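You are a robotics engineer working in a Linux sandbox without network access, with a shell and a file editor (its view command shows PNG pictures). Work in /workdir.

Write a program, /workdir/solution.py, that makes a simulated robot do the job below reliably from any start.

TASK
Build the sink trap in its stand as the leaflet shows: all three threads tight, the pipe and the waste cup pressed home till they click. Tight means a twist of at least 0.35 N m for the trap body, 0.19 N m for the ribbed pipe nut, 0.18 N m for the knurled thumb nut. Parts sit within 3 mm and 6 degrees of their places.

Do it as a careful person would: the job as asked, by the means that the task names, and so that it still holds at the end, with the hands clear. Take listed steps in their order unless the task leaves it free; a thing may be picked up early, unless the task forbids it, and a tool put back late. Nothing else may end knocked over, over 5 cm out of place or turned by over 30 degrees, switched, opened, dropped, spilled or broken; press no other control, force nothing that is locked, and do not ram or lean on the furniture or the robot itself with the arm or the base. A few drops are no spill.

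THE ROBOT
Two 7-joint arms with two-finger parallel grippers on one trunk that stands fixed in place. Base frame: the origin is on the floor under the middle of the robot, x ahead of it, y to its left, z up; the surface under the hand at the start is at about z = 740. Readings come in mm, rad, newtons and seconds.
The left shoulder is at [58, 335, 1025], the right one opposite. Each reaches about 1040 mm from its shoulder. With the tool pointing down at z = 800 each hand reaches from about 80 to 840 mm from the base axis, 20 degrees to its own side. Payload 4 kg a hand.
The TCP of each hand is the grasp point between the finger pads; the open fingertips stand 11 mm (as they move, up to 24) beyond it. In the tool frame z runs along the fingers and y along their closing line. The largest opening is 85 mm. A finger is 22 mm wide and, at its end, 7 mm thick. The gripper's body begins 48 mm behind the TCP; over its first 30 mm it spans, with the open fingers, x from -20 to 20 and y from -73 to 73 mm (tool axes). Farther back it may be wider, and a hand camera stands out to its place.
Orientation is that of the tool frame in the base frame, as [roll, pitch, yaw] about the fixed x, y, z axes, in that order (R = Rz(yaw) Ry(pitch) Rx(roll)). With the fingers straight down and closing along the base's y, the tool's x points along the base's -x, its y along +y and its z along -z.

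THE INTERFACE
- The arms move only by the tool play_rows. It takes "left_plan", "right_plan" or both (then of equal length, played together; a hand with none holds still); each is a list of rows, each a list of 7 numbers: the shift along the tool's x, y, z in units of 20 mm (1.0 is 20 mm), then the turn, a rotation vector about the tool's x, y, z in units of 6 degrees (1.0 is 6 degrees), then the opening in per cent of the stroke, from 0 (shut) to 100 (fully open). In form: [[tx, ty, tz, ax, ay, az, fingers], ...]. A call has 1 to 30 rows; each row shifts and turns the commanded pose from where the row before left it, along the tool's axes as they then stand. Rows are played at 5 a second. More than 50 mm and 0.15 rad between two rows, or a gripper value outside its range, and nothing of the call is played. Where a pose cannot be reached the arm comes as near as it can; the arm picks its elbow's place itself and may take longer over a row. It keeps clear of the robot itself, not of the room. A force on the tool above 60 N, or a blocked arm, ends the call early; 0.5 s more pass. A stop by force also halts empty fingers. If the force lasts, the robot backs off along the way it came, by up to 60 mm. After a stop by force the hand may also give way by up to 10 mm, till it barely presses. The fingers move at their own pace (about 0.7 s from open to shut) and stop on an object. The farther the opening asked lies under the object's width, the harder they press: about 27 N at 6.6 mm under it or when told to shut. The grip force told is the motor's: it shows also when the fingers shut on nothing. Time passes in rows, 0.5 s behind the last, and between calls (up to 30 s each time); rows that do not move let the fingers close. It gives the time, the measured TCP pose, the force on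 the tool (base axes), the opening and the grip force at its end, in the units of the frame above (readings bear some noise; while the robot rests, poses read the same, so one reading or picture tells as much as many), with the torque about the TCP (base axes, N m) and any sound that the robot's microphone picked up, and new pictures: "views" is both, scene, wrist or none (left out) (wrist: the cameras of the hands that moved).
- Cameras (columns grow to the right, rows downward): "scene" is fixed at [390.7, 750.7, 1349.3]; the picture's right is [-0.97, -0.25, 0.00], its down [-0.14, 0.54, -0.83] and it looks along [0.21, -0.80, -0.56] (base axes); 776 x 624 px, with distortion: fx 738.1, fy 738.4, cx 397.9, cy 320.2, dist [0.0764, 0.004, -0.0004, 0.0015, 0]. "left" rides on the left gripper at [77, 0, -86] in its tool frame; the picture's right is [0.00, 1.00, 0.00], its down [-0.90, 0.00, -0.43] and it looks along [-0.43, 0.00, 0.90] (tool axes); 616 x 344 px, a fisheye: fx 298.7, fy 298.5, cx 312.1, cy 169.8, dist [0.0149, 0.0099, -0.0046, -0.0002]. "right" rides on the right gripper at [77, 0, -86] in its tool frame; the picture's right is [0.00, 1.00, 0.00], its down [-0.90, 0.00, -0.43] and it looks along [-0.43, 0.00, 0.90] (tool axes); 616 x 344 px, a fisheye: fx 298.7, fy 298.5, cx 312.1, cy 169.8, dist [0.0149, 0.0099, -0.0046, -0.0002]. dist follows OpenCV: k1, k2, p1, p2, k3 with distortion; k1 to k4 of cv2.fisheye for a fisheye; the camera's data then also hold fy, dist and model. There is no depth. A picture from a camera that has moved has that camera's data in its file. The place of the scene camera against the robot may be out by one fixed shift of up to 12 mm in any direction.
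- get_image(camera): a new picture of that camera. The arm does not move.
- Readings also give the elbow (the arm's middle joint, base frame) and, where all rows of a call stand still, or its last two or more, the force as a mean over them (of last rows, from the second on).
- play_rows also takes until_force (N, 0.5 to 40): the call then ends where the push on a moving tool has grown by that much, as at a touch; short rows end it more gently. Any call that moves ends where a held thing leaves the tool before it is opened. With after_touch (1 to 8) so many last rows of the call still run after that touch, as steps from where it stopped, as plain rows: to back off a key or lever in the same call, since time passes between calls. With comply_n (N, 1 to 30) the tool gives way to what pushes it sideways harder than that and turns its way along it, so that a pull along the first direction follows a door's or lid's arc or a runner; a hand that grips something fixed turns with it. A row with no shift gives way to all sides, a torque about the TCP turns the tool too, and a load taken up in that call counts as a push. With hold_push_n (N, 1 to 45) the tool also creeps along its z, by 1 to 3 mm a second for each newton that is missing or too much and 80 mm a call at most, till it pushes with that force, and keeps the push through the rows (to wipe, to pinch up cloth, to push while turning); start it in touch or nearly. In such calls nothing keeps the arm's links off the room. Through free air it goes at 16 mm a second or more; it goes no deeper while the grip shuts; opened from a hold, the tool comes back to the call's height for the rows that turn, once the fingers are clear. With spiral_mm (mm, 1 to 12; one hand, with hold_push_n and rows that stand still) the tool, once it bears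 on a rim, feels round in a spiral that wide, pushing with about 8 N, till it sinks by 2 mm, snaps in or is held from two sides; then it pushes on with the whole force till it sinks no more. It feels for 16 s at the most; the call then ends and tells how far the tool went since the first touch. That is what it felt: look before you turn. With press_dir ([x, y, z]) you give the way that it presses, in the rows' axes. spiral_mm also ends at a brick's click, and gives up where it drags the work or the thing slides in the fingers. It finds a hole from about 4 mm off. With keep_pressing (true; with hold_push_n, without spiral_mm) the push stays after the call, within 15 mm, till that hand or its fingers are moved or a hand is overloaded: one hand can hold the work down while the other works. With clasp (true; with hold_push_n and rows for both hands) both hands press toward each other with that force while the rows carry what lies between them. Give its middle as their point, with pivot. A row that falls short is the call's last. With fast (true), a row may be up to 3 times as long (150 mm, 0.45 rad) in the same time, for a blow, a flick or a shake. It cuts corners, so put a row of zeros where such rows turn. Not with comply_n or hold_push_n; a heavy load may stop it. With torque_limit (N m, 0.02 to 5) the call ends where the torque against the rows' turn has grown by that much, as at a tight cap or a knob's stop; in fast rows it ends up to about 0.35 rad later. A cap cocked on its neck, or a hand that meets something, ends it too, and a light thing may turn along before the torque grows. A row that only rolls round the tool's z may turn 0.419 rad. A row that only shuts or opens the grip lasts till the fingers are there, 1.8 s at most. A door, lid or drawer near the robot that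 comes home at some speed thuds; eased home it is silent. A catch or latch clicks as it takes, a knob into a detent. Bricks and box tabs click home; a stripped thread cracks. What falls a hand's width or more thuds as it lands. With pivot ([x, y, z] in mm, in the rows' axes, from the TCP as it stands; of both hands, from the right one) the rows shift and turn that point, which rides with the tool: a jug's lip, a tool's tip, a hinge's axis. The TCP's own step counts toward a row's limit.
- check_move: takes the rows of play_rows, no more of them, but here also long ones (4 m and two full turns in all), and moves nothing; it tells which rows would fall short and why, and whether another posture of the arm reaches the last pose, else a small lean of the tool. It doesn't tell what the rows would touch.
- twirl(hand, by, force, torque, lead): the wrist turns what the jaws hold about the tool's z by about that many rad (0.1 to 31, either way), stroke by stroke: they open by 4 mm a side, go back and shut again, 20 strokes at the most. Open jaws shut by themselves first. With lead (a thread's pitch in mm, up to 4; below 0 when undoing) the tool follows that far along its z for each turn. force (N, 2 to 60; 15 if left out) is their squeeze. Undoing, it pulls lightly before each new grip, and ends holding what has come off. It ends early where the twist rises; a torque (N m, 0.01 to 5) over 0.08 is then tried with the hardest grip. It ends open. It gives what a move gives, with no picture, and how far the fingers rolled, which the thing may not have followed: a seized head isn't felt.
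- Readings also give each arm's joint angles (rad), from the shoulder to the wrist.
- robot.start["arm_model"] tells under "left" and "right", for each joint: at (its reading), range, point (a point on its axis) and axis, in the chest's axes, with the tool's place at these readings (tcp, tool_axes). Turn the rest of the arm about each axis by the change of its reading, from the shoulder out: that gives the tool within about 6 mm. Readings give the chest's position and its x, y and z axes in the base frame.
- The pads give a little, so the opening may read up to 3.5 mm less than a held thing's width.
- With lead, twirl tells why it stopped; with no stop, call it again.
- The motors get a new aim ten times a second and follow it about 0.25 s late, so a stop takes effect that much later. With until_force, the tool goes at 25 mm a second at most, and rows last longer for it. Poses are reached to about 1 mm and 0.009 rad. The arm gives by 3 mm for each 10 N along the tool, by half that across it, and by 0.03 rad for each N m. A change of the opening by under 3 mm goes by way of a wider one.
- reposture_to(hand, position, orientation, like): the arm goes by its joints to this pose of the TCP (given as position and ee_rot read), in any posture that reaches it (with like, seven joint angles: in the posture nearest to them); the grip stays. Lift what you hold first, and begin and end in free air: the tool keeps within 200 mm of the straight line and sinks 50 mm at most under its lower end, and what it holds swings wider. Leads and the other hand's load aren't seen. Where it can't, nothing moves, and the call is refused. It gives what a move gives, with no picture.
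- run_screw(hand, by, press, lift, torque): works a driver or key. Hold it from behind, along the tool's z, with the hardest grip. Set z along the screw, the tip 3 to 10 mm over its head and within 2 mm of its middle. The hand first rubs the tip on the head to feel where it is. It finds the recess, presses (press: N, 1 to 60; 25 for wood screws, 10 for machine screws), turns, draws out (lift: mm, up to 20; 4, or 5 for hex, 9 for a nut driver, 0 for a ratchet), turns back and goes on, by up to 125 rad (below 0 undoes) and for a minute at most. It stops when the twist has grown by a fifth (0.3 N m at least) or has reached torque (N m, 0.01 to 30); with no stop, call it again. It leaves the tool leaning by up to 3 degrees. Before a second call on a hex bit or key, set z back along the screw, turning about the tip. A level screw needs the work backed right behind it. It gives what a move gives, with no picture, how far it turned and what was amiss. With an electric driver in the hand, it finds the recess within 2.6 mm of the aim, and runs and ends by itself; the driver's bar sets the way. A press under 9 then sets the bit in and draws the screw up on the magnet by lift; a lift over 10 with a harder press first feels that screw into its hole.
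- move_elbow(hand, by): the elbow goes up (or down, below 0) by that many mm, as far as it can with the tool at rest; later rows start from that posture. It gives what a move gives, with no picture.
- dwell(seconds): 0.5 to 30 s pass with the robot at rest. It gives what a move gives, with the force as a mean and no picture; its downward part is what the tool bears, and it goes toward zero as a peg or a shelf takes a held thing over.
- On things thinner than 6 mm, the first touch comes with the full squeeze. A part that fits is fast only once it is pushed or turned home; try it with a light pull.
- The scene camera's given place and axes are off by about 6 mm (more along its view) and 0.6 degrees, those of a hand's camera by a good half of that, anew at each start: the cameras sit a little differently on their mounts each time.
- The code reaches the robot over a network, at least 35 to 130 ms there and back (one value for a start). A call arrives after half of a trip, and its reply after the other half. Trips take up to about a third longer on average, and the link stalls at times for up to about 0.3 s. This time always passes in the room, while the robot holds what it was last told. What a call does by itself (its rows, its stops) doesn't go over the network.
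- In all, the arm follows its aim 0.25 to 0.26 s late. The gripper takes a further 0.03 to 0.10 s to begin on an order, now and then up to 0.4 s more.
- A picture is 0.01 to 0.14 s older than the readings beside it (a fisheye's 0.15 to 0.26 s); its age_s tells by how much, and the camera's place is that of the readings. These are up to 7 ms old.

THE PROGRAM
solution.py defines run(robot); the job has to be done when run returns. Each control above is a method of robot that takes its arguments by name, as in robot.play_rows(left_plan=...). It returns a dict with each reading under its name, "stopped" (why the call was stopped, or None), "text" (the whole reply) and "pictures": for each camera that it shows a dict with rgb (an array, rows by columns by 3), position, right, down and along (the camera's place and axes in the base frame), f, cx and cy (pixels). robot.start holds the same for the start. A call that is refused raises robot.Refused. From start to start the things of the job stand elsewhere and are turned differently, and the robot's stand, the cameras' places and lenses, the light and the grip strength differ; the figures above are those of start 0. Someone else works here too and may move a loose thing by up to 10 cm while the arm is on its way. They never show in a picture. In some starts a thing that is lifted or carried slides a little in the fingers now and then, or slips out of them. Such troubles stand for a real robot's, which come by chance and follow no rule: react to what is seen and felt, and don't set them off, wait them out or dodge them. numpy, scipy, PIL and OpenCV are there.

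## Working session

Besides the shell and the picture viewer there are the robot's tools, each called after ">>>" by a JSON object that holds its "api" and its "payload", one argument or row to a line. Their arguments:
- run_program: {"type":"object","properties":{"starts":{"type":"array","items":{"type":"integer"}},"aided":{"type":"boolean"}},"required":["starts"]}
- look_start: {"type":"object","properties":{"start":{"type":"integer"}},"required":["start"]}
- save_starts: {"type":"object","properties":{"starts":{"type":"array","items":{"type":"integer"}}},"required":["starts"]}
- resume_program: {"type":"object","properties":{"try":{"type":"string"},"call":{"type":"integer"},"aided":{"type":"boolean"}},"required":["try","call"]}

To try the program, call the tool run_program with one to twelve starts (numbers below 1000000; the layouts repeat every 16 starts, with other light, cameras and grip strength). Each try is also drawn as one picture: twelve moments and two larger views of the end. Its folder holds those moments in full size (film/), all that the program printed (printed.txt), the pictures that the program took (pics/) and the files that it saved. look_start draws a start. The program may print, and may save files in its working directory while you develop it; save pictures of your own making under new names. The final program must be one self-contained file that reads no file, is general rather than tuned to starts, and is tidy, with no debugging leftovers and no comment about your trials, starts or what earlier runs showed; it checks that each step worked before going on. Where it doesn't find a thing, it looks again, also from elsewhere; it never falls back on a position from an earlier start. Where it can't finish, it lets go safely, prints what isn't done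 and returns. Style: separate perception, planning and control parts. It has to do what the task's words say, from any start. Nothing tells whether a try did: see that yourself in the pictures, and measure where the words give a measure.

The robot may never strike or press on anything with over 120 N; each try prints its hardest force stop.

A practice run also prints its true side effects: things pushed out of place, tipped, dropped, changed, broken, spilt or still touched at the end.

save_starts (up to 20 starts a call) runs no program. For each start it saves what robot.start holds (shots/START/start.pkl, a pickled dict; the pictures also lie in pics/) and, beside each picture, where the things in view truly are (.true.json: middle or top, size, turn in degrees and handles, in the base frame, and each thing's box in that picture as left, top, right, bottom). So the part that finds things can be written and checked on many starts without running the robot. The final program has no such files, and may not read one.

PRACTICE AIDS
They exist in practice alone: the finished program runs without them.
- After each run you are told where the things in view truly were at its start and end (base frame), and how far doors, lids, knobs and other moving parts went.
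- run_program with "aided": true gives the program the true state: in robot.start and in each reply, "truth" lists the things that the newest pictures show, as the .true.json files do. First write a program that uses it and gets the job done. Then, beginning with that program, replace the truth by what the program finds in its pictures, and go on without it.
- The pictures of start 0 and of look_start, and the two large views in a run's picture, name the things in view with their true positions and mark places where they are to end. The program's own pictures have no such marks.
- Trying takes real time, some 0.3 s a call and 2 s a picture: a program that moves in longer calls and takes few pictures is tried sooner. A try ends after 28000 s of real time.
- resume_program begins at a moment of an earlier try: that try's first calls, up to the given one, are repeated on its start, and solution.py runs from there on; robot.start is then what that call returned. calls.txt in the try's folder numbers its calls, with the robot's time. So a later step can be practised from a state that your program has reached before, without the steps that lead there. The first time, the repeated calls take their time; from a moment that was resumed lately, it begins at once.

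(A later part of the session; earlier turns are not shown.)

```bash
cd /workdir; cat > dev/base.py <<'E'
import numpy as np, cv2, pickle
from scipy.spatial.transform import Rotation as Rot
np.set_printoptions(precision=2,suppress=True,linewidth=200)
def Rz(a): return Rot.from_rotvec([0,0,np.radians(a)]).as_matrix()
def Ry(a): return Rot.from_rotvec([0,np.radians(a),0]).as_matrix()
def Rx(a): return Rot.from_rotvec([np.radians(a),0,0]).as_matrix()
DOWN=np.diag([-1.,1,-1])
def down(yaw=0,pitch=0): return Rz(yaw)@Ry(-pitch)@DOWN   # pitch>0: fingers lean forward
CAM=np.array([77.,0,-86]); 
class Rig:
    def __init__(s,robot):
        s.r=robot; s.last=robot.start; s.truth={}
        s.op={h:(100 if s.last[h+'_opening']>84 else 0 if s.last[h+'_finger_force']>5 else s.last[h+'_opening']/.85) for h in('left','right')}
        s.note(s.last)
    def note(s,rep):
        if 'left_position' in rep: s.last=rep
        tr=rep.get('truth')
        if tr:
            for t in (tr['things'] if isinstance(tr,dict) else tr): s.truth[t['name']]=t
        return rep
    def pose(s,h):
        return np.array(s.last[h+'_position'],float),Rot.from_euler('xyz',s.last[h+'_ee_rot']).as_matrix()
    def rows(s,p0,R0,p1,R1,op,step=45,astep=8,n=None):
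        rv=Rot.from_matrix(R0.T@R1).as_rotvec()
        n=n or max(1,int(np.ceil(max(np.linalg.norm(p1-p0)/step,np.degrees(np.linalg.norm(rv))/astep))))
        out=[]
        for i in range(n):
            R=R0@Rot.from_rotvec(rv*i/n).as_matrix()
            out.append([*map(float,R.T@(p1-p0)/n/20),*map(float,np.degrees(rv)/n/6),float(op)])
        return out
    def play(s,h,rows,**k):
        for i in range(0,len(rows),30):
            rep=s.note(s.r.play_rows(**{h+'_plan':rows[i:i+30]},**k))
            if rep['stopped']: print('  stopped:',rep['stopped']); break
        return rep
    def go(s,h,p=None,R=None,op=None,step=45,astep=8,still=0,**k):
        p0,R0=s.pose(h)
        if op is not None: s.op[h]=op
        p=p0 if p is None else np.array(p,float); R=R0 if R is None else R
        rep=s.play(h,s.rows(p0,R0,p,R,s.op[h],step,astep)+[[0]*6+[s.op[h]]]*still,**k)
        p1,R1=s.pose(h)
        s.err=p1-p
        print(h,'go',p,'err',p1-p,'rot',np.degrees(Rot.from_matrix(R1@R.T).as_rotvec()),'F',rep[h+'_force'],'M',rep[h+'_moment'],'op',rep[h+'_opening'],rep[h+'_finger_force'],'t',rep['time'],*s.extra(rep))
        return rep
    def extra(s,rep):
        return [l for l in rep['text'].split('\n') if not l.startswith(('left_','right_','chest','time'))]
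    def grip(s,h,op,n=1):
        s.op[h]=op
        rep=s.play(h,[[0]*6+[op]]*n)
        print(h,'grip',op,'->',rep[h+'_opening'],rep[h+'_finger_force'],'p',s.pose(h)[0],'F',rep[h+'_force'],'M',rep[h+'_moment'],*s.extra(rep)); return rep
    def pic(s,c):
        rep=s.r.get_image(camera=c); s.note(rep); return rep['pictures'][c]
    def look(s,h,target,dist,yaw=0,pitch=0,off=0):
        R=down(yaw,pitch); a=np.radians(25.4-off); al=np.array([-np.sin(a),0,np.cos(a)])
        p=np.array(target,float)-R@(CAM+al*dist)
        s.go(h,p,R,still=2); return s.pic(h)
E
cat > dev/e1.py <<'E'
def run(robot):
    g=Rig(robot); T=g.truth
    print(robot.start.keys()); print(type(robot.start['truth']))
    h='right'
    g.go('left',[417,350,1085])
    for y in (-160,-40,80):
        for s in (0.2,0.62):
            t=np.array([840+145*s,y,740+260*s])
            g.look(h,t,185,0,35,off=-15)
    g.go(h,[600,-100,1000],down())
    g.go(h,[500,-300,1050],down())
    for n,h in (('waste cup','right'),('pipe seal','right'),('sink gasket','right'),('ribbed pipe nut','right'),('steel waste flange','right'),('knurled thumb nut','right'),('trap stand','right'),('trap bowl','right'),('bowl seal','left'),('inlet pipe','left'),('trap body','left')):
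        if n=='bowl seal': g.go('right',[500,-350,1050],down())
        c=np.array(T[n]['centre']); top=T[n]['foot_top_z'][1]
        g.go(h,[c[0]-20,c[1],930],down())
        g.go(h,[c[0]-10,c[1],max(top+25,800) if n!='trap stand' else 830],down(),still=2); g.pic(h)
        g.go(h,[c[0]-20,c[1],930],down())
    print(g.last['text'])
E
cat dev/base.py dev/e1.py > solution.py
```

```text
(no output)
```

>>> {"api": "run_program", "payload": {
  "starts": [5],
  "aided": true
}}

```text
start 5: the program ran to its end; ended at 79 s after 60 calls; force stops 0; side effects: none; picture: runs/003_start5/film.png
truly, at the start (base frame, mm): trap stand middle [655.0, -40.0, 769.0], turned -90.0 degrees; trap bowl middle [776.0, -82.0, 778.0], turned 4.0 degrees; bowl seal middle [705.0, 120.0, 756.0], turned -90.0 degrees; pipe seal middle [745.0, -190.0, 757.0], turned -90.0 degrees; sink gasket middle [650.0, -310.0, 756.0], turned -90.0 degrees; steel waste flange middle [382.0, -124.0, 748.0], turned -56.0 degrees; trap body middle [536.0, 277.0, 781.0], turned -100.0 degrees; inlet pipe middle [702.0, 201.0, 786.0], turned -158.0 degrees; ribbed pipe nut middle [594.0, -190.0, 756.0], turned 18.0 degrees; waste cup middle [754.0, -395.0, 771.0], turned -102.0 degrees; knurled thumb nut middle [534.0, -15.0, 762.0], turned -167.0 degrees; green drying board middle [655.0, -40.0, 747.0], turned -90.0 degrees
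truly, at the end (base frame, mm): trap stand middle [655.0, -40.0, 769.0], turned -90.0 degrees; trap bowl middle [773.0, -80.0, 778.0], turned 4.0 degrees; bowl seal middle [705.0, 120.0, 756.0], turned -90.0 degrees; pipe seal middle [745.0, -190.0, 757.0], turned -90.0 degrees; sink gasket middle [650.0, -310.0, 756.0], turned -90.0 degrees; steel waste flange middle [382.0, -124.0, 748.0], turned -56.0 degrees; trap body middle [536.0, 277.0, 781.0], turned -100.0 degrees; inlet pipe middle [702.0, 201.0, 786.0], turned -158.0 degrees; ribbed pipe nut middle [594.0, -190.0, 756.0], turned 18.0 degrees; waste cup middle [754.0, -395.0, 771.0], turned -102.0 degrees; knurled thumb nut middle [534.0, -15.0, 762.0], turned -167.0 degrees; green drying board middle [655.0, -40.0, 747.0], turned -90.0 degrees
3]
left go [685. 120. 930.] err [-0.9 -3.5 -0.1] rot [ 0.09  0.23 -0.02] F [0.2, -1.0, 0.0] M [0.01, 0.02, 0.02] op 85.1 0.0 t 67.0 left joints allow a turn about the tool's z of: [0.524, -6.109]
left go [695. 120. 800.] err [1.  2.5 0.4] rot [0.03 0.   0.09] F [-0.5, 0.7, 0.1] M [0.01, -0.02, 0.01] op 85.1 0.3 t 68.6 left joints allow a turn about the tool's z of: [0.524, -6.109]
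left go [685. 120. 930.] err [-1.3 -1.2  0. ] rot [-0.09 -0.23 -0.02] F [-0.3, 0.5, 0.4] M [0.03, -0.03, -0.01] op 85.1 0.0 t 70.2 left joints allow a turn about the tool's z of: [0.524, -6.109]
left go [682. 201. 930.] err [-1.8 -0.1 -0.7] rot [-0.21 -0.17 -0.21] F [-0.7, -0.8, -0.2] M [0.01, -0.05, 0.0] op 85.1 0.0 t 71.2 left joints allow a turn about the tool's z of: [0.349, -6.283]
left go [692. 201. 850.] err [1.7 0.  0.8] rot [ 0.09  0.23 -0.09] F [0.0, -0.4, -0.2] M [-0.01, -0.01, 0.02] op 85.1 0.1 t 72.6 left joints allow a turn about the tool's z of: [0.524, -6.283]
left go [682. 201. 930.] err [-1.2  1.2 -0.4] rot [-0.02 -0.11 -0.09] F [-0.3, 0.2, -0.9] M [-0.02, -0.05, 0.02] op 85.1 0.0 t 73.8 left joints allow a turn about the tool's z of: [0.524, -6.283]
left go [516. 277. 930.] err [ 0.1 -1.2  0.3] rot [-0.02 -0.17 -0.03] F [0.2, 0.0, -0.2] M [-0.01, -0.01, 0.0] op 85.1 0.1 t 75.5 left joints allow a turn about the tool's z of: [1.047, -6.283]
left go [526. 277. 840.] err [-0.6  0.  -0.3] rot [0.03 0.23 0.38] F [0.2, -0.4, 1.1] M [0.0, -0.04, -0.02] op 85.1 0.1 t 77.2 left joints allow a turn about the tool's z of: [1.047, -6.283]
left go [516. 277. 930.] err [0.  0.7 0.8] rot [ 0.09 -0.11 -0.15] F [-0.5, -0.1, 0.4] M [-0.03, -0.03, 0.02] op 85.1 0.1 t 78.5 left joints allow a turn about the tool's z of: [1.047, -6.283]
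time: 78.5
left_position: [516.0, 277.7, 930.8]
left_ee_rot: [3.14, 0.002, 3.139]
left_force: [-0.5, -0.1, 0.4]
left_moment: [-0.03, -0.03, 0.02]
left_opening: 85.1
left_finger_force: 0.1
left_joint angles: [-0.361, 0.583, -0.744, 1.623, 0.431, 1.107, 2.644]
left_elbow: [272.5, 417.3, 1378.1]
right_position: [500.4, -350.2, 1048.2]
right_ee_rot: [3.138, -0.006, -3.141]
right_force: [-0.4, 0.2, -0.6]
right_moment: [0.02, 0.0, 0.03]
right_opening: 85.4
right_finger_force: 0.0
right_joint angles: [-0.614, 0.461, -0.885, 1.431, 0.351, 1.421, 2.869]
right_elbow: [205.9, -438.8, 1400.3]
left joints allow a turn about the tool's z of: [1.047, -6.283]
chest position: [-0.1, 0.2, 1024.8]
chest axes: [[1.0, 0.0001, 0.0], [-0.0001, 1.0, 0.0], [0.0, 0.0, 1.0]]
```

```bash
cd /workdir; ls runs/003_start5 runs/003_start5/pics; cut -c1-150 runs/003_start5/printed.txt | head -44; head -5 runs/003_start5/calls.txt | cut -c1-300
```

```text
runs/003_start5:
calls.txt
film
film.png
pics
printed.txt
solution.py

runs/003_start5/pics:
000_left.json
000_left.png
000_right.json
000_right.png
000_scene.json
000_scene.png
003_right.json
003_right.png
006_right.json
006_right.png
008_right.json
008_right.png
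010_right.json
010_right.png
013_right.json
013_right.png
015_right.json
015_right.png
021_right.json
021_right.png
026_right.json
026_right.png
031_right.json
031_right.png
036_right.json
036_right.png
041_right.json
041_right.png
046_right.json
046_right.png
051_right.json
051_right.png
056_right.json
056_right.png
062_left.json
062_left.png
067_left.json
067_left.png
071_left.json
071_left.png
dict_keys(['stopped', 'text', 'time', 'left_position', 'left_ee_rot', 'left_force', 'left_moment', 'left_opening', 'left_finger_force', 'left_joint an
<class 'list'>
left go [ 417.  350. 1085.] err [ 1.1  0.6 -0.4] rot [-0.06 -0.11 -0.13] F [-0.1, 1.1, 0.4] M [-0.02, 0.02, -0.01] op 85.1 0.0 t 1.7 left joints allow
right go [ 802.38 -160.    812.35] err [-0.48 -0.3   0.55] rot [ 0.03 -0.01 -0.07] F [-0.2, 0.9, 0.1] M [-0.03, -0.02, 0.0] op 85.4 0.1 t 4.6 right jo
right go [ 863.28 -160.    921.55] err [ 0.52  0.   -0.45] rot [ 0.03 -0.01 -0.07] F [-0.1, 0.6, -0.4] M [0.0, 0.03, 0.04] op 85.4 0.0 t 6.3 right joi
right go [802.38 -40.   812.35] err [ 0.82 -2.6   2.95] rot [-0.4  -0.41  0.21] F [1.1, -2.2, 3.7] M [-0.21, 0.07, 0.15] op 85.4 0.6 t 8.3 right joint
right go [863.28 -40.   921.55] err [-0.28  1.6  -3.95] rot [ 0.4   0.28 -0.04] F [-0.5, 0.2, -0.4] M [0.0, -0.01, -0.01] op 85.4 0.1 t 10.1 right joi
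right go [802.38  80.   812.35] err [-0.28  0.8  -0.45] rot [-0.17  0.11 -0.08] F [-1.0, -0.3, -0.4] M [0.01, 0.04, 0.0] op 85.4 0.1 t 12.0 right join
right go [863.28  80.   921.55] err [-24.18  -0.7  -41.15] rot [ 0.22 -0.18  0.06] F [0.0, 0.5, 0.4] M [0.03, 0.0, 0.0] op 85.4 0.1 t 13.9 right hand 
right go [ 600. -100. 1000.] err [ 0.4 -0.6  2.2] rot [-0.09 -0.06 -0.09] F [0.7, -0.2, 0.3] M [0.02, -0.01, 0.02] op 85.4 0.1 t 16.7 right joints all
right go [ 500. -300. 1050.] err [ 0.6  0.3 -1.6] rot [-0.09  0.11 -0.09] F [0.1, -0.2, -0.1] M [-0.03, 0.01, -0.02] op 85.4 0.1 t 18.7 right joints a
right go [ 734. -395.  930.] err [0.9 1.3 0.6] rot [ 0.26  0.17 -0.03] F [0.3, 0.6, 0.6] M [-0.03, 0.0, 0.0] op 85.4 0.0 t 20.8 right joints allow a t
right go [ 744. -395.  820.] err [ 0.2 -1.4 -0.1] rot [-0.03 -0.23 -0.02] F [-0.3, 0.1, 0.1] M [-0.01, 0.03, -0.02] op 85.4 0.2 t 22.4 right joints al
right go [ 734. -395.  930.] err [-0.2  0.8 -0.2] rot [-0.21  0.11  0.03] F [0.4, -0.2, -0.5] M [0.01, 0.0, 0.0] op 85.4 0.1 t 24.1 right joints allow
right go [ 725. -190.  930.] err [-1.3 -1.7 -0.3] rot [-0.32  0.11  0.03] F [0.1, -1.4, 0.6] M [0.1, 0.08, -0.02] op 85.4 0.1 t 25.7 right joints allo
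right go [ 735. -190.  800.] err [1.1 1.8 0.2] rot [ 0.21 -0.23  0.21] F [-0.2, 0.3, 0.4] M [-0.01, 0.02, -0.02] op 85.4 0.1 t 27.4 right joints allow
right go [ 725. -190.  930.] err [-0.2 -0.1 -0.5] rot [ 0.21 -0.23  0.21] F [-0.2, 0.3, 0.0] M [0.0, 0.03, 0.01] op 85.4 0.1 t 29.5 right joints allow
right go [ 630. -310.  930.] err [-0.4 -0.4  1.4] rot [-0.02  0.23 -0.21] F [0.1, 0.2, 0.5] M [-0.01, -0.03, 0.01] op 85.4 0.1 t 31.8 right joints all
right go [ 640. -310.  800.] err [-0.3  0.7 -0.6] rot [-0.02  0.23 -0.21] F [0.1, 0.6, 0.8] M [0.03, 0.0, -0.02] op 85.4 0.1 t 33.5 right joints allow
right go [ 630. -310.  930.] err [-0.1 -0.8  0.3] rot [-0.09 -0.    0.32] F [0.3, -0.7, 0.2] M [0.02, 0.0, 0.03] op 85.4 0.0 t 35.6 right joints allow
right go [ 574. -190.  930.] err [-0.3 -1.  -0.4] rot [-0.09 -0.4  -0.03] F [-0.1, -1.2, -0.2] M [0.07, 0.02, 0.01] op 85.4 0.1 t 36.8 right joints al
right go [ 584. -190.  800.] err [-1.2  1.7  0.1] rot [ 0.09 -0.   -0.09] F [0.5, -1.3, -0.2] M [-0.03, 0.0, 0.01] op 85.4 0.0 t 39.2 right joints all
right go [ 574. -190.  930.] err [ 1.6 -0.6  1.2] rot [ 0.09 -0.11 -0.09] F [0.0, -0.1, -0.7] M [0.0, 0.02, 0.01] op 85.4 0.1 t 40.5 right joints allo
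right go [ 362. -124.  930.] err [-0.1  1.1  0.1] rot [-0.03 -0.11 -0.09] F [0.1, -0.9, 0.0] M [0.02, -0.02, -0.01] op 85.4 0.1 t 42.3 right joints al
right go [ 372. -124.  800.] err [ 0.1 -0.7  0.4] rot [-0.09  0.4   0.44] F [-0.3, -0.1, -0.9] M [0.0, -0.02, -0.03] op 85.4 0.1 t 43.9 right joints a
right go [ 362. -124.  930.] err [-0.6 -0.5  0.4] rot [ 0.09 -0.23 -0.21] F [0.5, -0.2, -0.2] M [-0.01, -0.04, -0.01] op 85.4 0.0 t 45.3 right joints 
right go [514. -15. 930.] err [ 0.7  0.5 -1.6] rot [-0.09  0.23 -0.21] F [-0.2, 0.3, 0.4] M [0.0, 0.01, 0.01] op 85.4 0.1 t 47.1 right joints allow a 
right go [524. -15. 803.] err [-0.5  0.3  0.3] rot [ 0.09 -0.11  0.32] F [0.0, -0.1, 0.4] M [0.03, -0.04, 0.01] op 85.4 0.0 t 48.7 right joints allow 
right go [514. -15. 930.] err [ 0.9 -0.3  0.6] rot [ 0.03 -0.   -0.21] F [0.1, 0.8, -0.8] M [0.01, 0.02, 0.03] op 85.4 0.2 t 50.8 right joints allow a
right go [635. -40. 930.] err [-0.7  0.8 -1.1] rot [ 0.09  0.11 -0.09] F [-1.3, 0.0, -0.2] M [0.02, -0.03, 0.05] op 85.4 0.1 t 52.8 right joints allow
right go [645. -40. 830.] err [0.1 0.4 1.1] rot [ 0.09  0.23 -0.09] F [0.6, -0.7, 0.8] M [0.0, -0.01, -0.02] op 85.4 0.1 t 54.4 right joints allow a t
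right go [635. -40. 930.] err [-0.7 -0.3 -1.9] rot [-0.2  -0.4   0.38] F [0.2, -0.1, -0.2] M [0.0, 0.01, 0.02] op 85.4 0.0 t 56.5 right joints allow a
right go [753. -80. 930.] err [-39.2  12.   -2. ] rot [-0.15 -0.17  0.03] F [-0.8, -0.1, -0.8] M [-0.01, 0.01, -0.03] op 85.4 0.0 t 58.5 right hand ou
right go [763. -80. 834.] err [-35.7   7.9  62.3] rot [ 0.21 -0.63  0.02] F [0.3, -0.3, -0.7] M [-0.04, 0.03, -0.01] op 85.4 0.0 t 59.7 right hand out
right go [753. -80. 930.] err [-25.1   6.9 -31.3] rot [ 0.21 -0.69  0.02] F [0.1, 0.7, 0.8] M [-0.01, -0.03, -0.02] op 85.4 0.0 t 60.7 right hand out 
right go [ 500. -350. 1050.] err [-0.3 -0.1 -1.8] rot [0.21 0.34 0.03] F [-0.1, -0.2, 0.3] M [-0.02, 0.03, 0.01] op 85.4 0.1 t 64.5 right joints allow
left go [685. 120. 930.] err [-0.9 -3.5 -0.1] rot [ 0.09  0.23 -0.02] F [0.2, -1.0, 0.0] M [0.01, 0.02, 0.02] op 85.1 0.0 t 67.0 left joints allow a t
left go [695. 120. 800.] err [1.  2.5 0.4] rot [0.03 0.   0.09] F [-0.5, 0.7, 0.1] M [0.01, -0.02, 0.01] op 85.1 0.3 t 68.6 left joints allow a turn a
left go [685. 120. 930.] err [-1.3 -1.2  0. ] rot [-0.09 -0.23 -0.02] F [-0.3, 0.5, 0.4] M [0.03, -0.03, -0.01] op 85.1 0.0 t 70.2 left joints allow a
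left go [682. 201. 930.] err [-1.8 -0.1 -0.7] rot [-0.21 -0.17 -0.21] F [-0.7, -0.8, -0.2] M [0.01, -0.05, 0.0] op 85.1 0.0 t 71.2 left joints allow a
left go [692. 201. 850.] err [1.7 0.  0.8] rot [ 0.09  0.23 -0.09] F [0.0, -0.4, -0.2] M [-0.01, -0.01, 0.02] op 85.1 0.1 t 72.6 left joints allow a t
left go [682. 201. 930.] err [-1.2  1.2 -0.4] rot [-0.02 -0.11 -0.09] F [-0.3, 0.2, -0.9] M [-0.02, -0.05, 0.02] op 85.1 0.0 t 73.8 left joints allow 
left go [516. 277. 930.] err [ 0.1 -1.2  0.3] rot [-0.02 -0.17 -0.03] F [0.2, 0.0, -0.2] M [-0.01, -0.01, 0.0] op 85.1 0.1 t 75.5 left joints allow a 
left go [526. 277. 840.] err [-0.6  0.  -0.3] rot [0.03 0.23 0.38] F [0.2, -0.4, 1.1] M [0.0, -0.04, -0.02] op 85.1 0.1 t 77.2 left joints allow a tur
1 1.7 s play_rows
2 4.6 s play_rows
3 4.7 s get_image
4 6.3 s play_rows
5 6.4 s get_image
```

```bash
cd /workdir; cat > dev/mont.py <<'E'
import sys,cv2,numpy as np
# usage: mont.py out cols scale [crop=x0,y0,x1,y1] files...
out,cols,sc=sys.argv[1],int(sys.argv[2]),float(sys.argv[3]); fs=sys.argv[4:]; crop=None
if fs[0].startswith('crop='): crop=list(map(int,fs[0][5:].split(','))); fs=fs[1:]
ims=[]
for f in fs:
    im=cv2.imread(f)
    if crop: im=im[crop[1]:crop[3],crop[0]:crop[2]]
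    im=cv2.resize(im,None,fx=sc,fy=sc,interpolation=cv2.INTER_CUBIC if sc>1 else cv2.INTER_AREA)
    lab=f.split('/')[-1][:-4]
    cv2.putText(im,lab,(3,14),0,0.5,(0,0,0),3); cv2.putText(im,lab,(3,14),0,0.5,(0,255,255),1); ims.append(im)
h=max(i.shape[0] for i in ims); w=max(i.shape[1] for i in ims); rows=-(-len(ims)//cols)
W=np.zeros((rows*h,cols*w,3),np.uint8)
for k,im in enumerate(ims): W[k//cols*h:k//cols*h+im.shape[0],k%cols*w:k%cols*w+im.shape[1]]=im
cv2.imwrite(out,W)
E
cd runs/003_start5/pics; python3 /workdir/dev/mont.py /workdir/w/a.png 2 1.6 015_right.png 006_right.png 013_right.png 003_right.png;  python3 /workdir/dev/mont.py /workdir/w/b.png 4 2 crop=192,70,432,320 0{21,26,31,36,41,46,51,56}_right.png 0{62,67,71}_left.png
```

```text
(no output)
```

View /workdir/w/a.png

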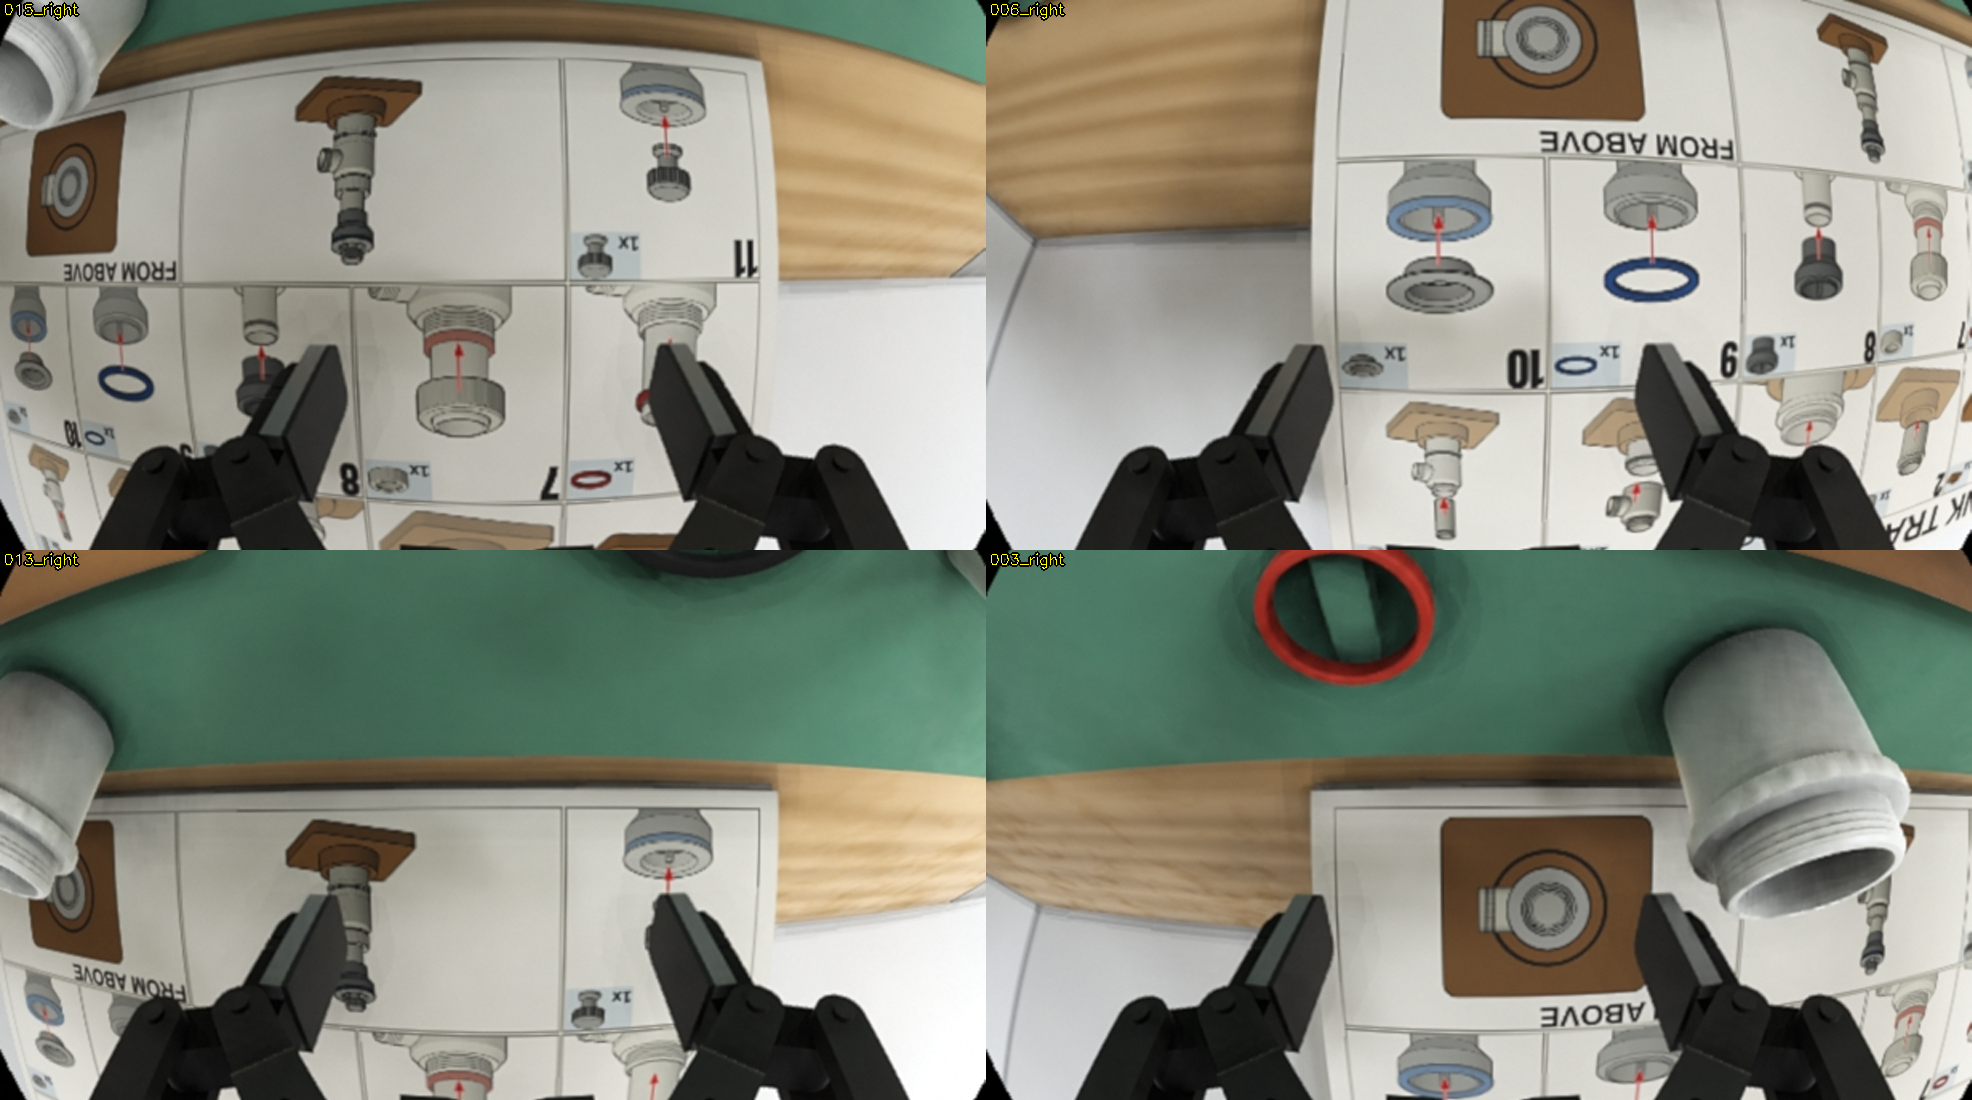

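View /workdir/w/b.png

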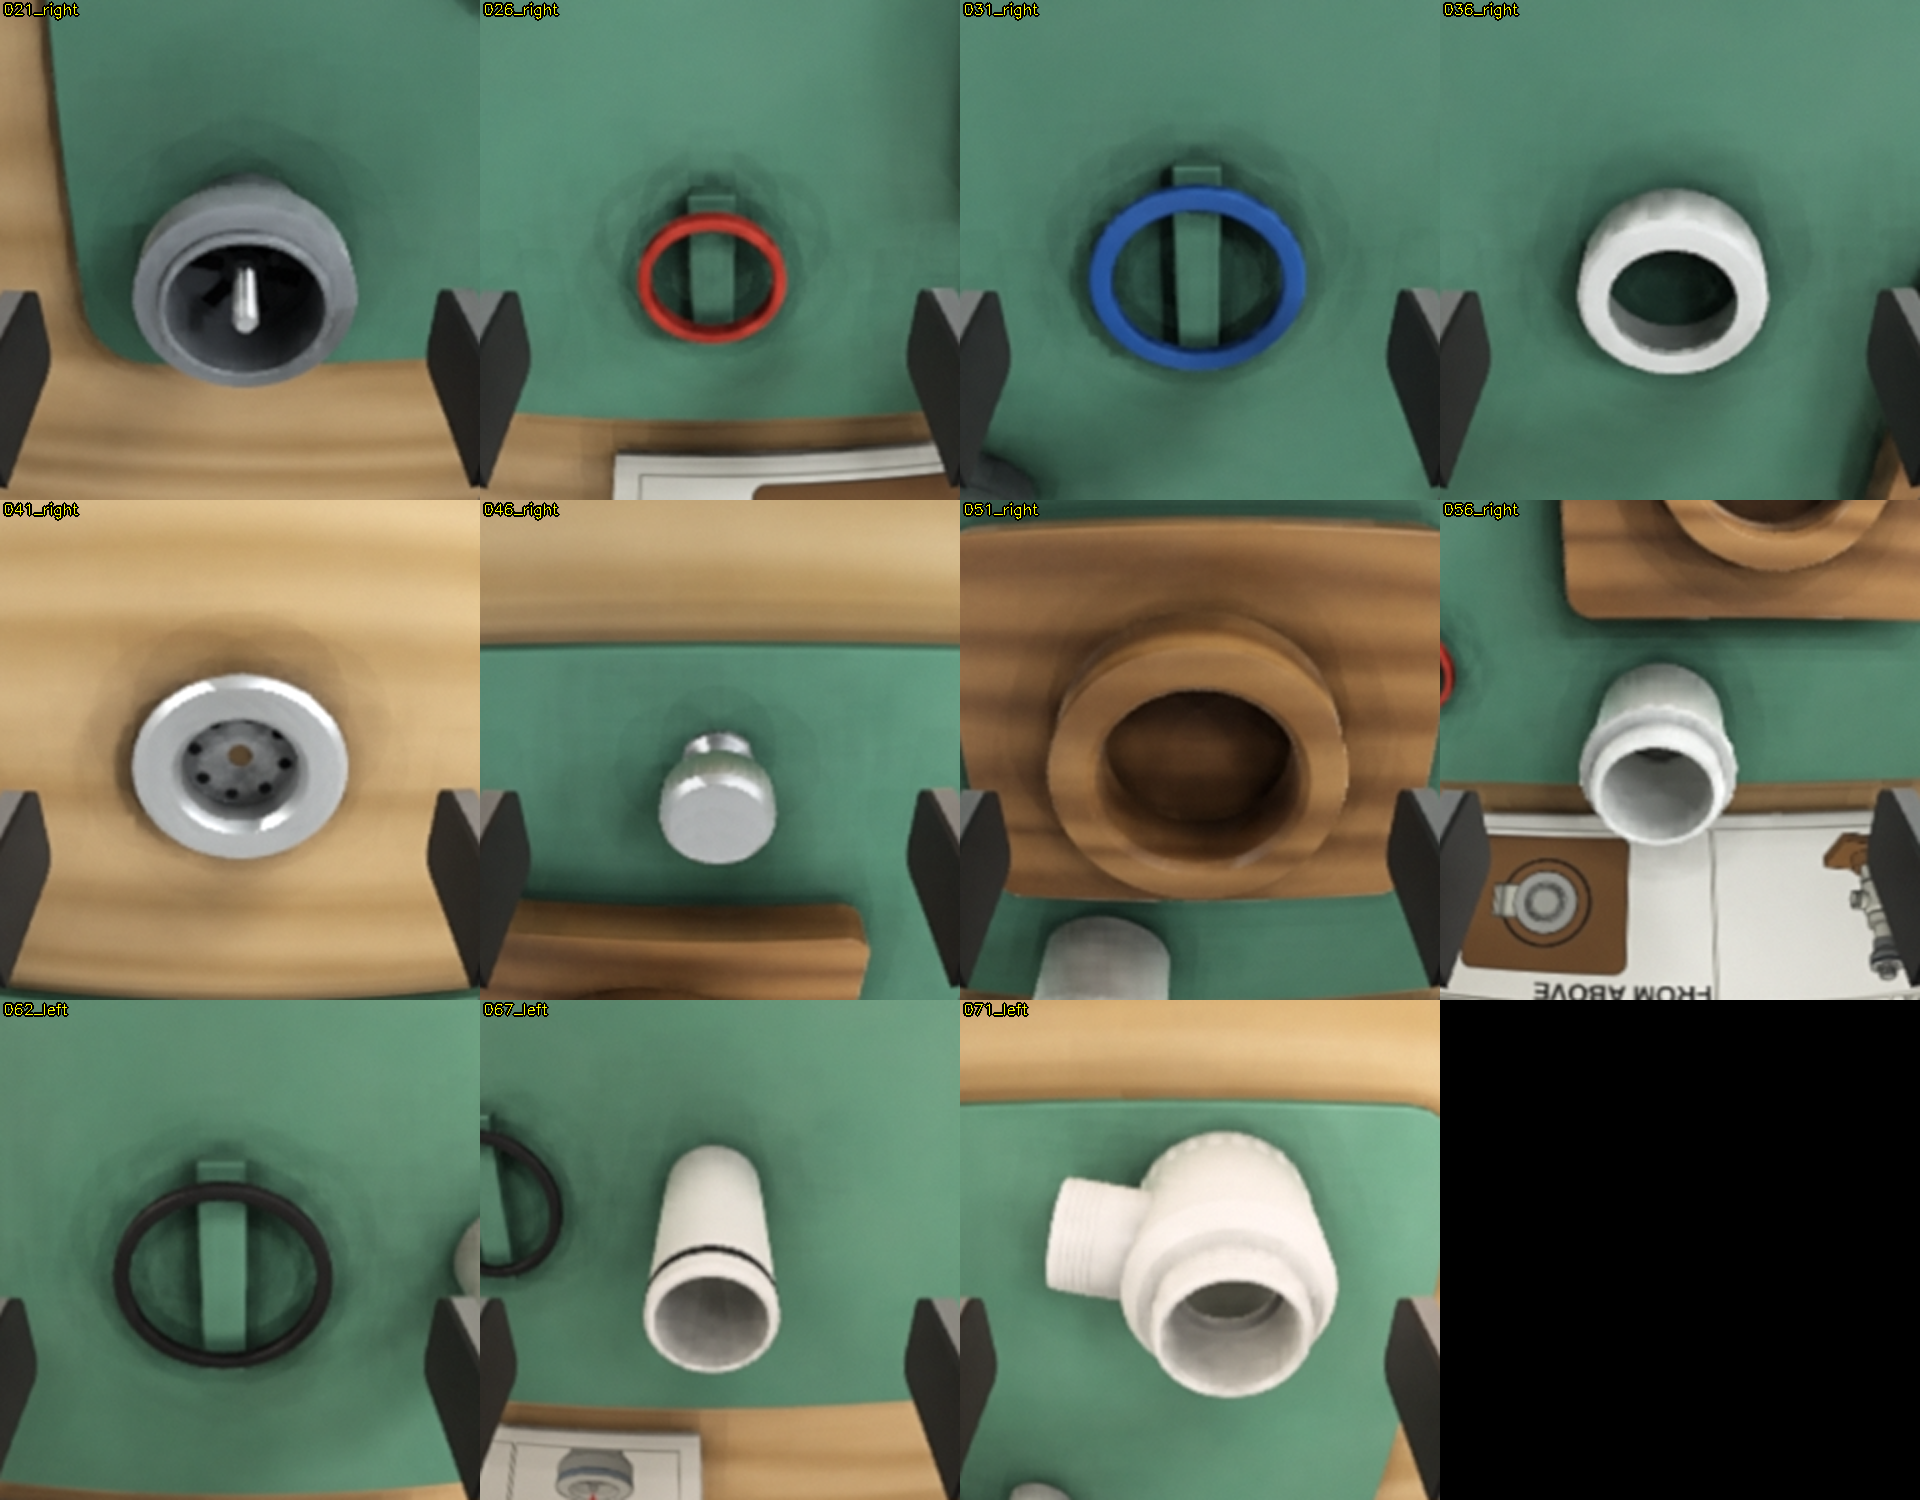

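```bash
cd /workdir; sed -i "s/'chest','time'))\]/'chest','time')) and 'joints allow' not in l]/" dev/base.py; cat > dev/e2.py <<'E'
def run(robot):
    g=Rig(robot); T=g.truth
    h='right'
    t=np.array([520,-200,900.])
    g.go(h,t,down())
    g.grip(h,100,3)
    for i in range(4): g.go(h,t,down())
    for d in ([.5,0,0],[.5,0,0],[.5,0,0],[-.5,0,0],[-.5,0,0],[-.5,0,0],[0,.5,0],[0,.5,0],[0,.5,0],[0,-.5,0],[0,-.5,0],[0,-.5,0],[0,0,.5],[0,0,.5],[0,0,-.5],[0,0,-.5]):
        p=g.pose(h)[0]; g.go(h,p+d,None)
    print(robot.check_move(right_plan=[[-2,0,0,0,0,0,100]]*10))
    g.go(h,[450,-300,1000],down())
    # side views
    for n,h,yaw in (('steel waste flange','right',70),('knurled thumb nut','right',45),('ribbed pipe nut','right',30),('waste cup','right',10),('sink gasket','right',20),('trap body','left',-20)):
        c=np.array(T[n]['centre'])
        R=down(yaw,25); p=c-R@np.array([0,0,52.]); 
        g.go(h,[p[0],p[1],930],R); g.go(h,p+[0,0,8 if n!='trap body' else 30],R,still=2); g.pic(h); g.go(h,[p[0],p[1],930],R)
E
cat dev/base.py dev/e2.py > solution.py
```

```text
(no output)
```

>>> {"api": "run_program", "payload": {
  "starts": [5],
  "aided": true
}}

```text
start 5: the program ran to its end; ended at 50 s after 48 calls; force stops 0; side effects: none; picture: runs/004_start5/film.png
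truly, at the start (base frame, mm): trap stand middle [655.0, -40.0, 769.0], turned -90.0 degrees; trap bowl middle [776.0, -82.0, 778.0], turned 4.0 degrees; bowl seal middle [705.0, 120.0, 756.0], turned -90.0 degrees; pipe seal middle [745.0, -190.0, 757.0], turned -90.0 degrees; sink gasket middle [650.0, -310.0, 756.0], turned -90.0 degrees; steel waste flange middle [382.0, -124.0, 748.0], turned -56.0 degrees; trap body middle [536.0, 277.0, 781.0], turned -100.0 degrees; inlet pipe middle [702.0, 201.0, 786.0], turned -158.0 degrees; ribbed pipe nut middle [594.0, -190.0, 756.0], turned 18.0 degrees; waste cup middle [754.0, -395.0, 771.0], turned -102.0 degrees; knurled thumb nut middle [534.0, -15.0, 762.0], turned -167.0 degrees; green drying board middle [655.0, -40.0, 747.0], turned -90.0 degrees
truly, at the end (base frame, mm): trap stand middle [655.0, -40.0, 769.0], turned -90.0 degrees; trap bowl middle [776.0, -82.0, 778.0], turned 4.0 degrees; bowl seal middle [705.0, 120.0, 756.0], turned -90.0 degrees; pipe seal middle [745.0, -190.0, 757.0], turned -90.0 degrees; sink gasket middle [650.0, -310.0, 756.0], turned -90.0 degrees; steel waste flange middle [382.0, -124.0, 748.0], turned -56.0 degrees; trap body middle [536.0, 277.0, 781.0], turned -100.0 degrees; inlet pipe middle [702.0, 201.0, 786.0], turned -158.0 degrees; ribbed pipe nut middle [594.0, -190.0, 756.0], turned 18.0 degrees; waste cup middle [754.0, -395.0, 771.0], turned -102.0 degrees; knurled thumb nut middle [534.0, -15.0, 762.0], turned -167.0 degrees; green drying board middle [655.0, -40.0, 747.0], turned -90.0 degrees; sink trap leaflet middle [927.0, -16.0, 873.0], turned -90.0 degrees
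 [0.12 1.65 0.1 ] rot [-0.06  0.39 -0.36] F [-0.5, 1.0, 0.6] M [-0.05, -0.01, -0.01] op 85.4 0.1 t 23.6
right go [ 374.48 -144.65  803.13] err [ 0.12 -0.25 -0.03] rot [ 0.1  -0.01  0.12] F [-0.4, -1.0, -0.2] M [0.02, 0.03, 0.0] op 85.4 0.0 t 25.3
right go [ 374.48 -144.65  930.  ] err [ 0.22 -0.35 -0.4 ] rot [ 0.03 -0.21  0.02] F [0.2, -0.1, 0.2] M [0.01, 0.0, 0.01] op 85.4 0.1 t 26.7
right go [518.46 -30.54 930.  ] err [-0.36  1.34  0.4 ] rot [-0.08  0.19  0.05] F [0.0, -0.2, 0.1] M [-0.02, -0.01, -0.01] op 85.4 0.1 t 28.8
right go [518.46 -30.54 817.13] err [-0.06  0.84 -1.03] rot [-0.08  0.19  0.05] F [-0.2, -0.5, -0.6] M [0.01, 0.01, 0.02] op 85.4 0.2 t 30.4
right go [518.46 -30.54 930.  ] err [ 0.24 -1.36  1.1 ] rot [ 0.13 -0.17 -0.  ] F [0.2, -0.8, 0.4] M [0.05, -0.01, 0.0] op 85.4 0.0 t 31.8
right go [ 574.97 -200.99  930.  ] err [-1.67 -1.11 -1.7 ] rot [0.21 0.21 0.02] F [0.1, -0.5, -0.1] M [-0.03, 0.0, 0.0] op 85.4 0.1 t 33.2
right go [ 574.97 -200.99  811.13] err [ 0.83 -0.01  0.47] rot [-0.34 -0.31 -0.09] F [0.1, 0.3, -0.3] M [0.0, -0.01, 0.0] op 85.4 0.1 t 34.9
right go [ 574.97 -200.99  930.  ] err [ 0.83 -0.51  0.4 ] rot [ 0.18 -0.14  0.21] F [-0.5, -0.1, 0.7] M [-0.02, -0.01, -0.03] op 85.4 0.1 t 36.2
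right go [ 732.36 -398.82  930.  ] err [-0.76  0.02 -1.2 ] rot [0.09 0.56 0.09] F [0.3, -0.1, 0.3] M [-0.03, 0.02, -0.03] op 85.4 0.0 t 38.0
right go [ 732.36 -398.82  826.13] err [ 0.44 -0.68  1.27] rot [-0.01 -0.1  -0.41] F [1.1, 0.7, -0.6] M [-0.02, 0.0, 0.0] op 85.4 0.0 t 39.7
right go [ 732.36 -398.82  930.  ] err [-0.06  0.32 -0.3 ] rot [-0.04 -0.22  0.02] F [-0.3, 0.5, -0.2] M [0.01, 0.02, 0.03] op 85.4 0.0 t 41.0
right go [ 629.35 -317.52  930.  ] err [0.75 0.12 0.  ] rot [-0.08 -0.01 -0.01] F [0.1, -0.6, -1.4] M [0.03, 0.01, 0.04] op 85.4 0.1 t 42.2
right go [ 629.35 -317.52  811.13] err [-0.65 -0.18 -1.33] rot [0.03 0.15 0.01] F [0.3, 0.4, 0.6] M [-0.01, 0.0, 0.0] op 85.4 0.0 t 43.9
right go [ 629.35 -317.52  930.  ] err [-0.35 -0.38  1.4 ] rot [-0.01 -0.23 -0.01] F [-0.2, -0.8, 0.1] M [-0.03, -0.01, 0.01] op 85.4 0.0 t 45.4
left go [515.35 284.52 930.  ] err [-0.05 -1.52  1.5 ] rot [ 0.2   0.01 -0.17] F [0.3, -1.1, 0.4] M [0.01, -0.01, -0.01] op 85.1 0.0 t 47.0
left go [515.35 284.52 858.13] err [-0.65  1.38 -0.43] rot [-0.19  0.03  0.34] F [-0.4, 0.1, 0.9] M [-0.04, 0.02, 0.01] op 85.1 0.1 t 48.5
left go [515.35 284.52 930.  ] err [ 0.25 -0.22 -0.1 ] rot [ 0.08 -0.01 -0.05] F [-0.2, -0.3, 1.0] M [0.0, 0.03, 0.03] op 85.1 0.0 t 49.6
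```

```bash
cd /workdir; d=$(ls -d runs/* | tail -1); head -26 $d/printed.txt | sed 's/ F \[.*op / op /' | cut -c1-900; python3 dev/mont.py w/b.png 3 2 crop=162,20,462,320 $(ls $d/pics/*.png | grep -v 000_)
```

```text
right go [ 520. -200.  900.] err [ 0.5  0.6 -0.2] rot [0.02 0.   0.03] op 85.4 0.0 t 1.6
right grip 100 -> 85.4 0.1 p [ 521.1 -198.9  899.7] F [-0.8, -0.8, 0.6] M [-0.01, 0.04, 0.0]
right go [ 520. -200.  900.] err [-0.2 -0.6  0.3] rot [ 0.02 -0.11  0.03] op 85.4 0.0 t 3.6
right go [ 520. -200.  900.] err [-0.3 -0.5  0.3] rot [-0.21  0.29  0.03] op 85.4 0.1 t 4.5
right go [ 520. -200.  900.] err [-0.1  0.2  0.1] rot [ 0.03 -0.06  0.03] op 85.4 0.1 t 5.3
right go [ 520. -200.  900.] err [-0.1  0.2  0.1] rot [ 0.03 -0.06  0.03] op 85.4 0.1 t 6.1
right go [ 520.4 -199.8  900.1] err [-0.5  0.  -0.1] rot [0. 0. 0.] op 85.4 0.1 t 6.9
right go [ 520.4 -199.8  900. ] err [ 0.3 -0.9  0.1] rot [0. 0. 0.] op 85.4 0.0 t 7.8
right go [ 521.2 -200.7  900.1] err [ 0.3  0.6 -0.2] rot [0. 0. 0.] op 85.4 0.1 t 8.6
right go [ 521.  -200.1  899.9] err [-0.5 -0.5  0. ] rot [0. 0. 0.] op 85.4 0.1 t 9.4
right go [ 520.  -200.6  899.9] err [ 0.4  0.  -0.1] rot [0. 0. 0.] op 85.4 0.0 t 10.3
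right go [ 519.9 -200.6  899.8] err [-0.7  0.2  0.3] rot [0. 0. 0.] op 85.4 0.1 t 11.1
right go [ 519.2 -199.9  900.1] err [0.8 0.2 0.1] rot [0. 0. 0.] op 85.4 0.1 t 11.9
right go [ 520.  -199.2  900.2] err [-0.5  0.2 -0.3] rot [0. 0. 0.] op 85.4 0.1 t 12.8
right go [ 519.5 -198.5  899.9] err [ 0.1 -0.5  0.2] rot [0. 0. 0.] op 85.4 0.1 t 13.6
right go [ 519.6 -199.5  900.1] err [-0.1  0.5 -0.1] rot [0. 0. 0.] op 85.4 0.1 t 14.4
right go [ 519.5 -199.5  900. ] err [ 0.3 -0.6  0. ] rot [0. 0. 0.] op 85.4 0.1 t 15.2
right go [ 519.8 -200.6  900. ] err [-0.8  0.6 -0.2] rot [0. 0. 0.] op 85.4 0.1 t 16.1
right go [ 519.  -200.   900.3] err [ 0.  -0.1 -0.4] rot [0. 0. 0.] op 85.4 0.0 t 16.9
right go [ 519.  -200.1  900.4] err [-0.2 -0.1  0.6] rot [0. 0. 0.] op 85.4 0.0 t 17.7
right go [ 518.8 -200.2  900.5] err [ 0.6 -1.  -0.5] rot [0. 0. 0.] op 85.4 0.1 t 18.6
right go [ 519.4 -201.2  899.5] err [-0.1  0.   0.5] rot [0. 0. 0.] op 85.4 0.1 t 19.4
{'stopped': None, 'text': 'right hand would fall short: row 7, 8, 9, 10 (row 7: joint 4 at its end (1 is at the shoulder); short by 38.0 mm and 0.0 rad; no clear posture reaches the last pose from here)', 'right hand would fall short': 'row 7, 8, 9, 10 (row 7: joint 4 at its end (1 is at the shoulder); short by 38.0 mm and 0.0 rad; no clear posture reaches the last pose from here)', 'truth': [{'name': 'trap stand', 'centre': [655.0, -40.0, 769.0], 'size': [150.0, 130.0, 44.0], 'yaw': -90.0, 'tilt': 0, 'foot_top_z': [747.0, 791.0]}, {'name': 'trap bowl', 'centre': [776.0, -82.0, 778.0], 'size': [59.0, 59.0, 62.0], 'yaw': 4.0, 'tilt': 0, 'foot_top_z': [747.0, 809.0]}, {'name': 'bowl seal', 'centre': [705.0, 120.0, 756.0], 'size': [58.0, 58.0, 4.0], 'yaw': -90.0, 'tilt': 0, 'foot_top_z': [754.0, 758.0]}, {'name': 'pipe seal', 'centre': [745.0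, -190.0, 757.0], 'size': [39.0, 39.0, 6.0], 'yaw
right go [ 450. -300. 1000.] err [-0.1 -0.2  0.3] rot [ 0.09 -0.29 -0.03] op 85.4 0.0 t 20.9
right go [ 374.48 -144.65  930.  ] err [0.12 1.65 0.1 ] rot [-0.06  0.39 -0.36] op 85.4 0.1 t 23.6
right go [ 374.48 -144.65  803.13] err [ 0.12 -0.25 -0.03] rot [ 0.1  -0.01  0.12] op 85.4 0.0 t 25.3
```

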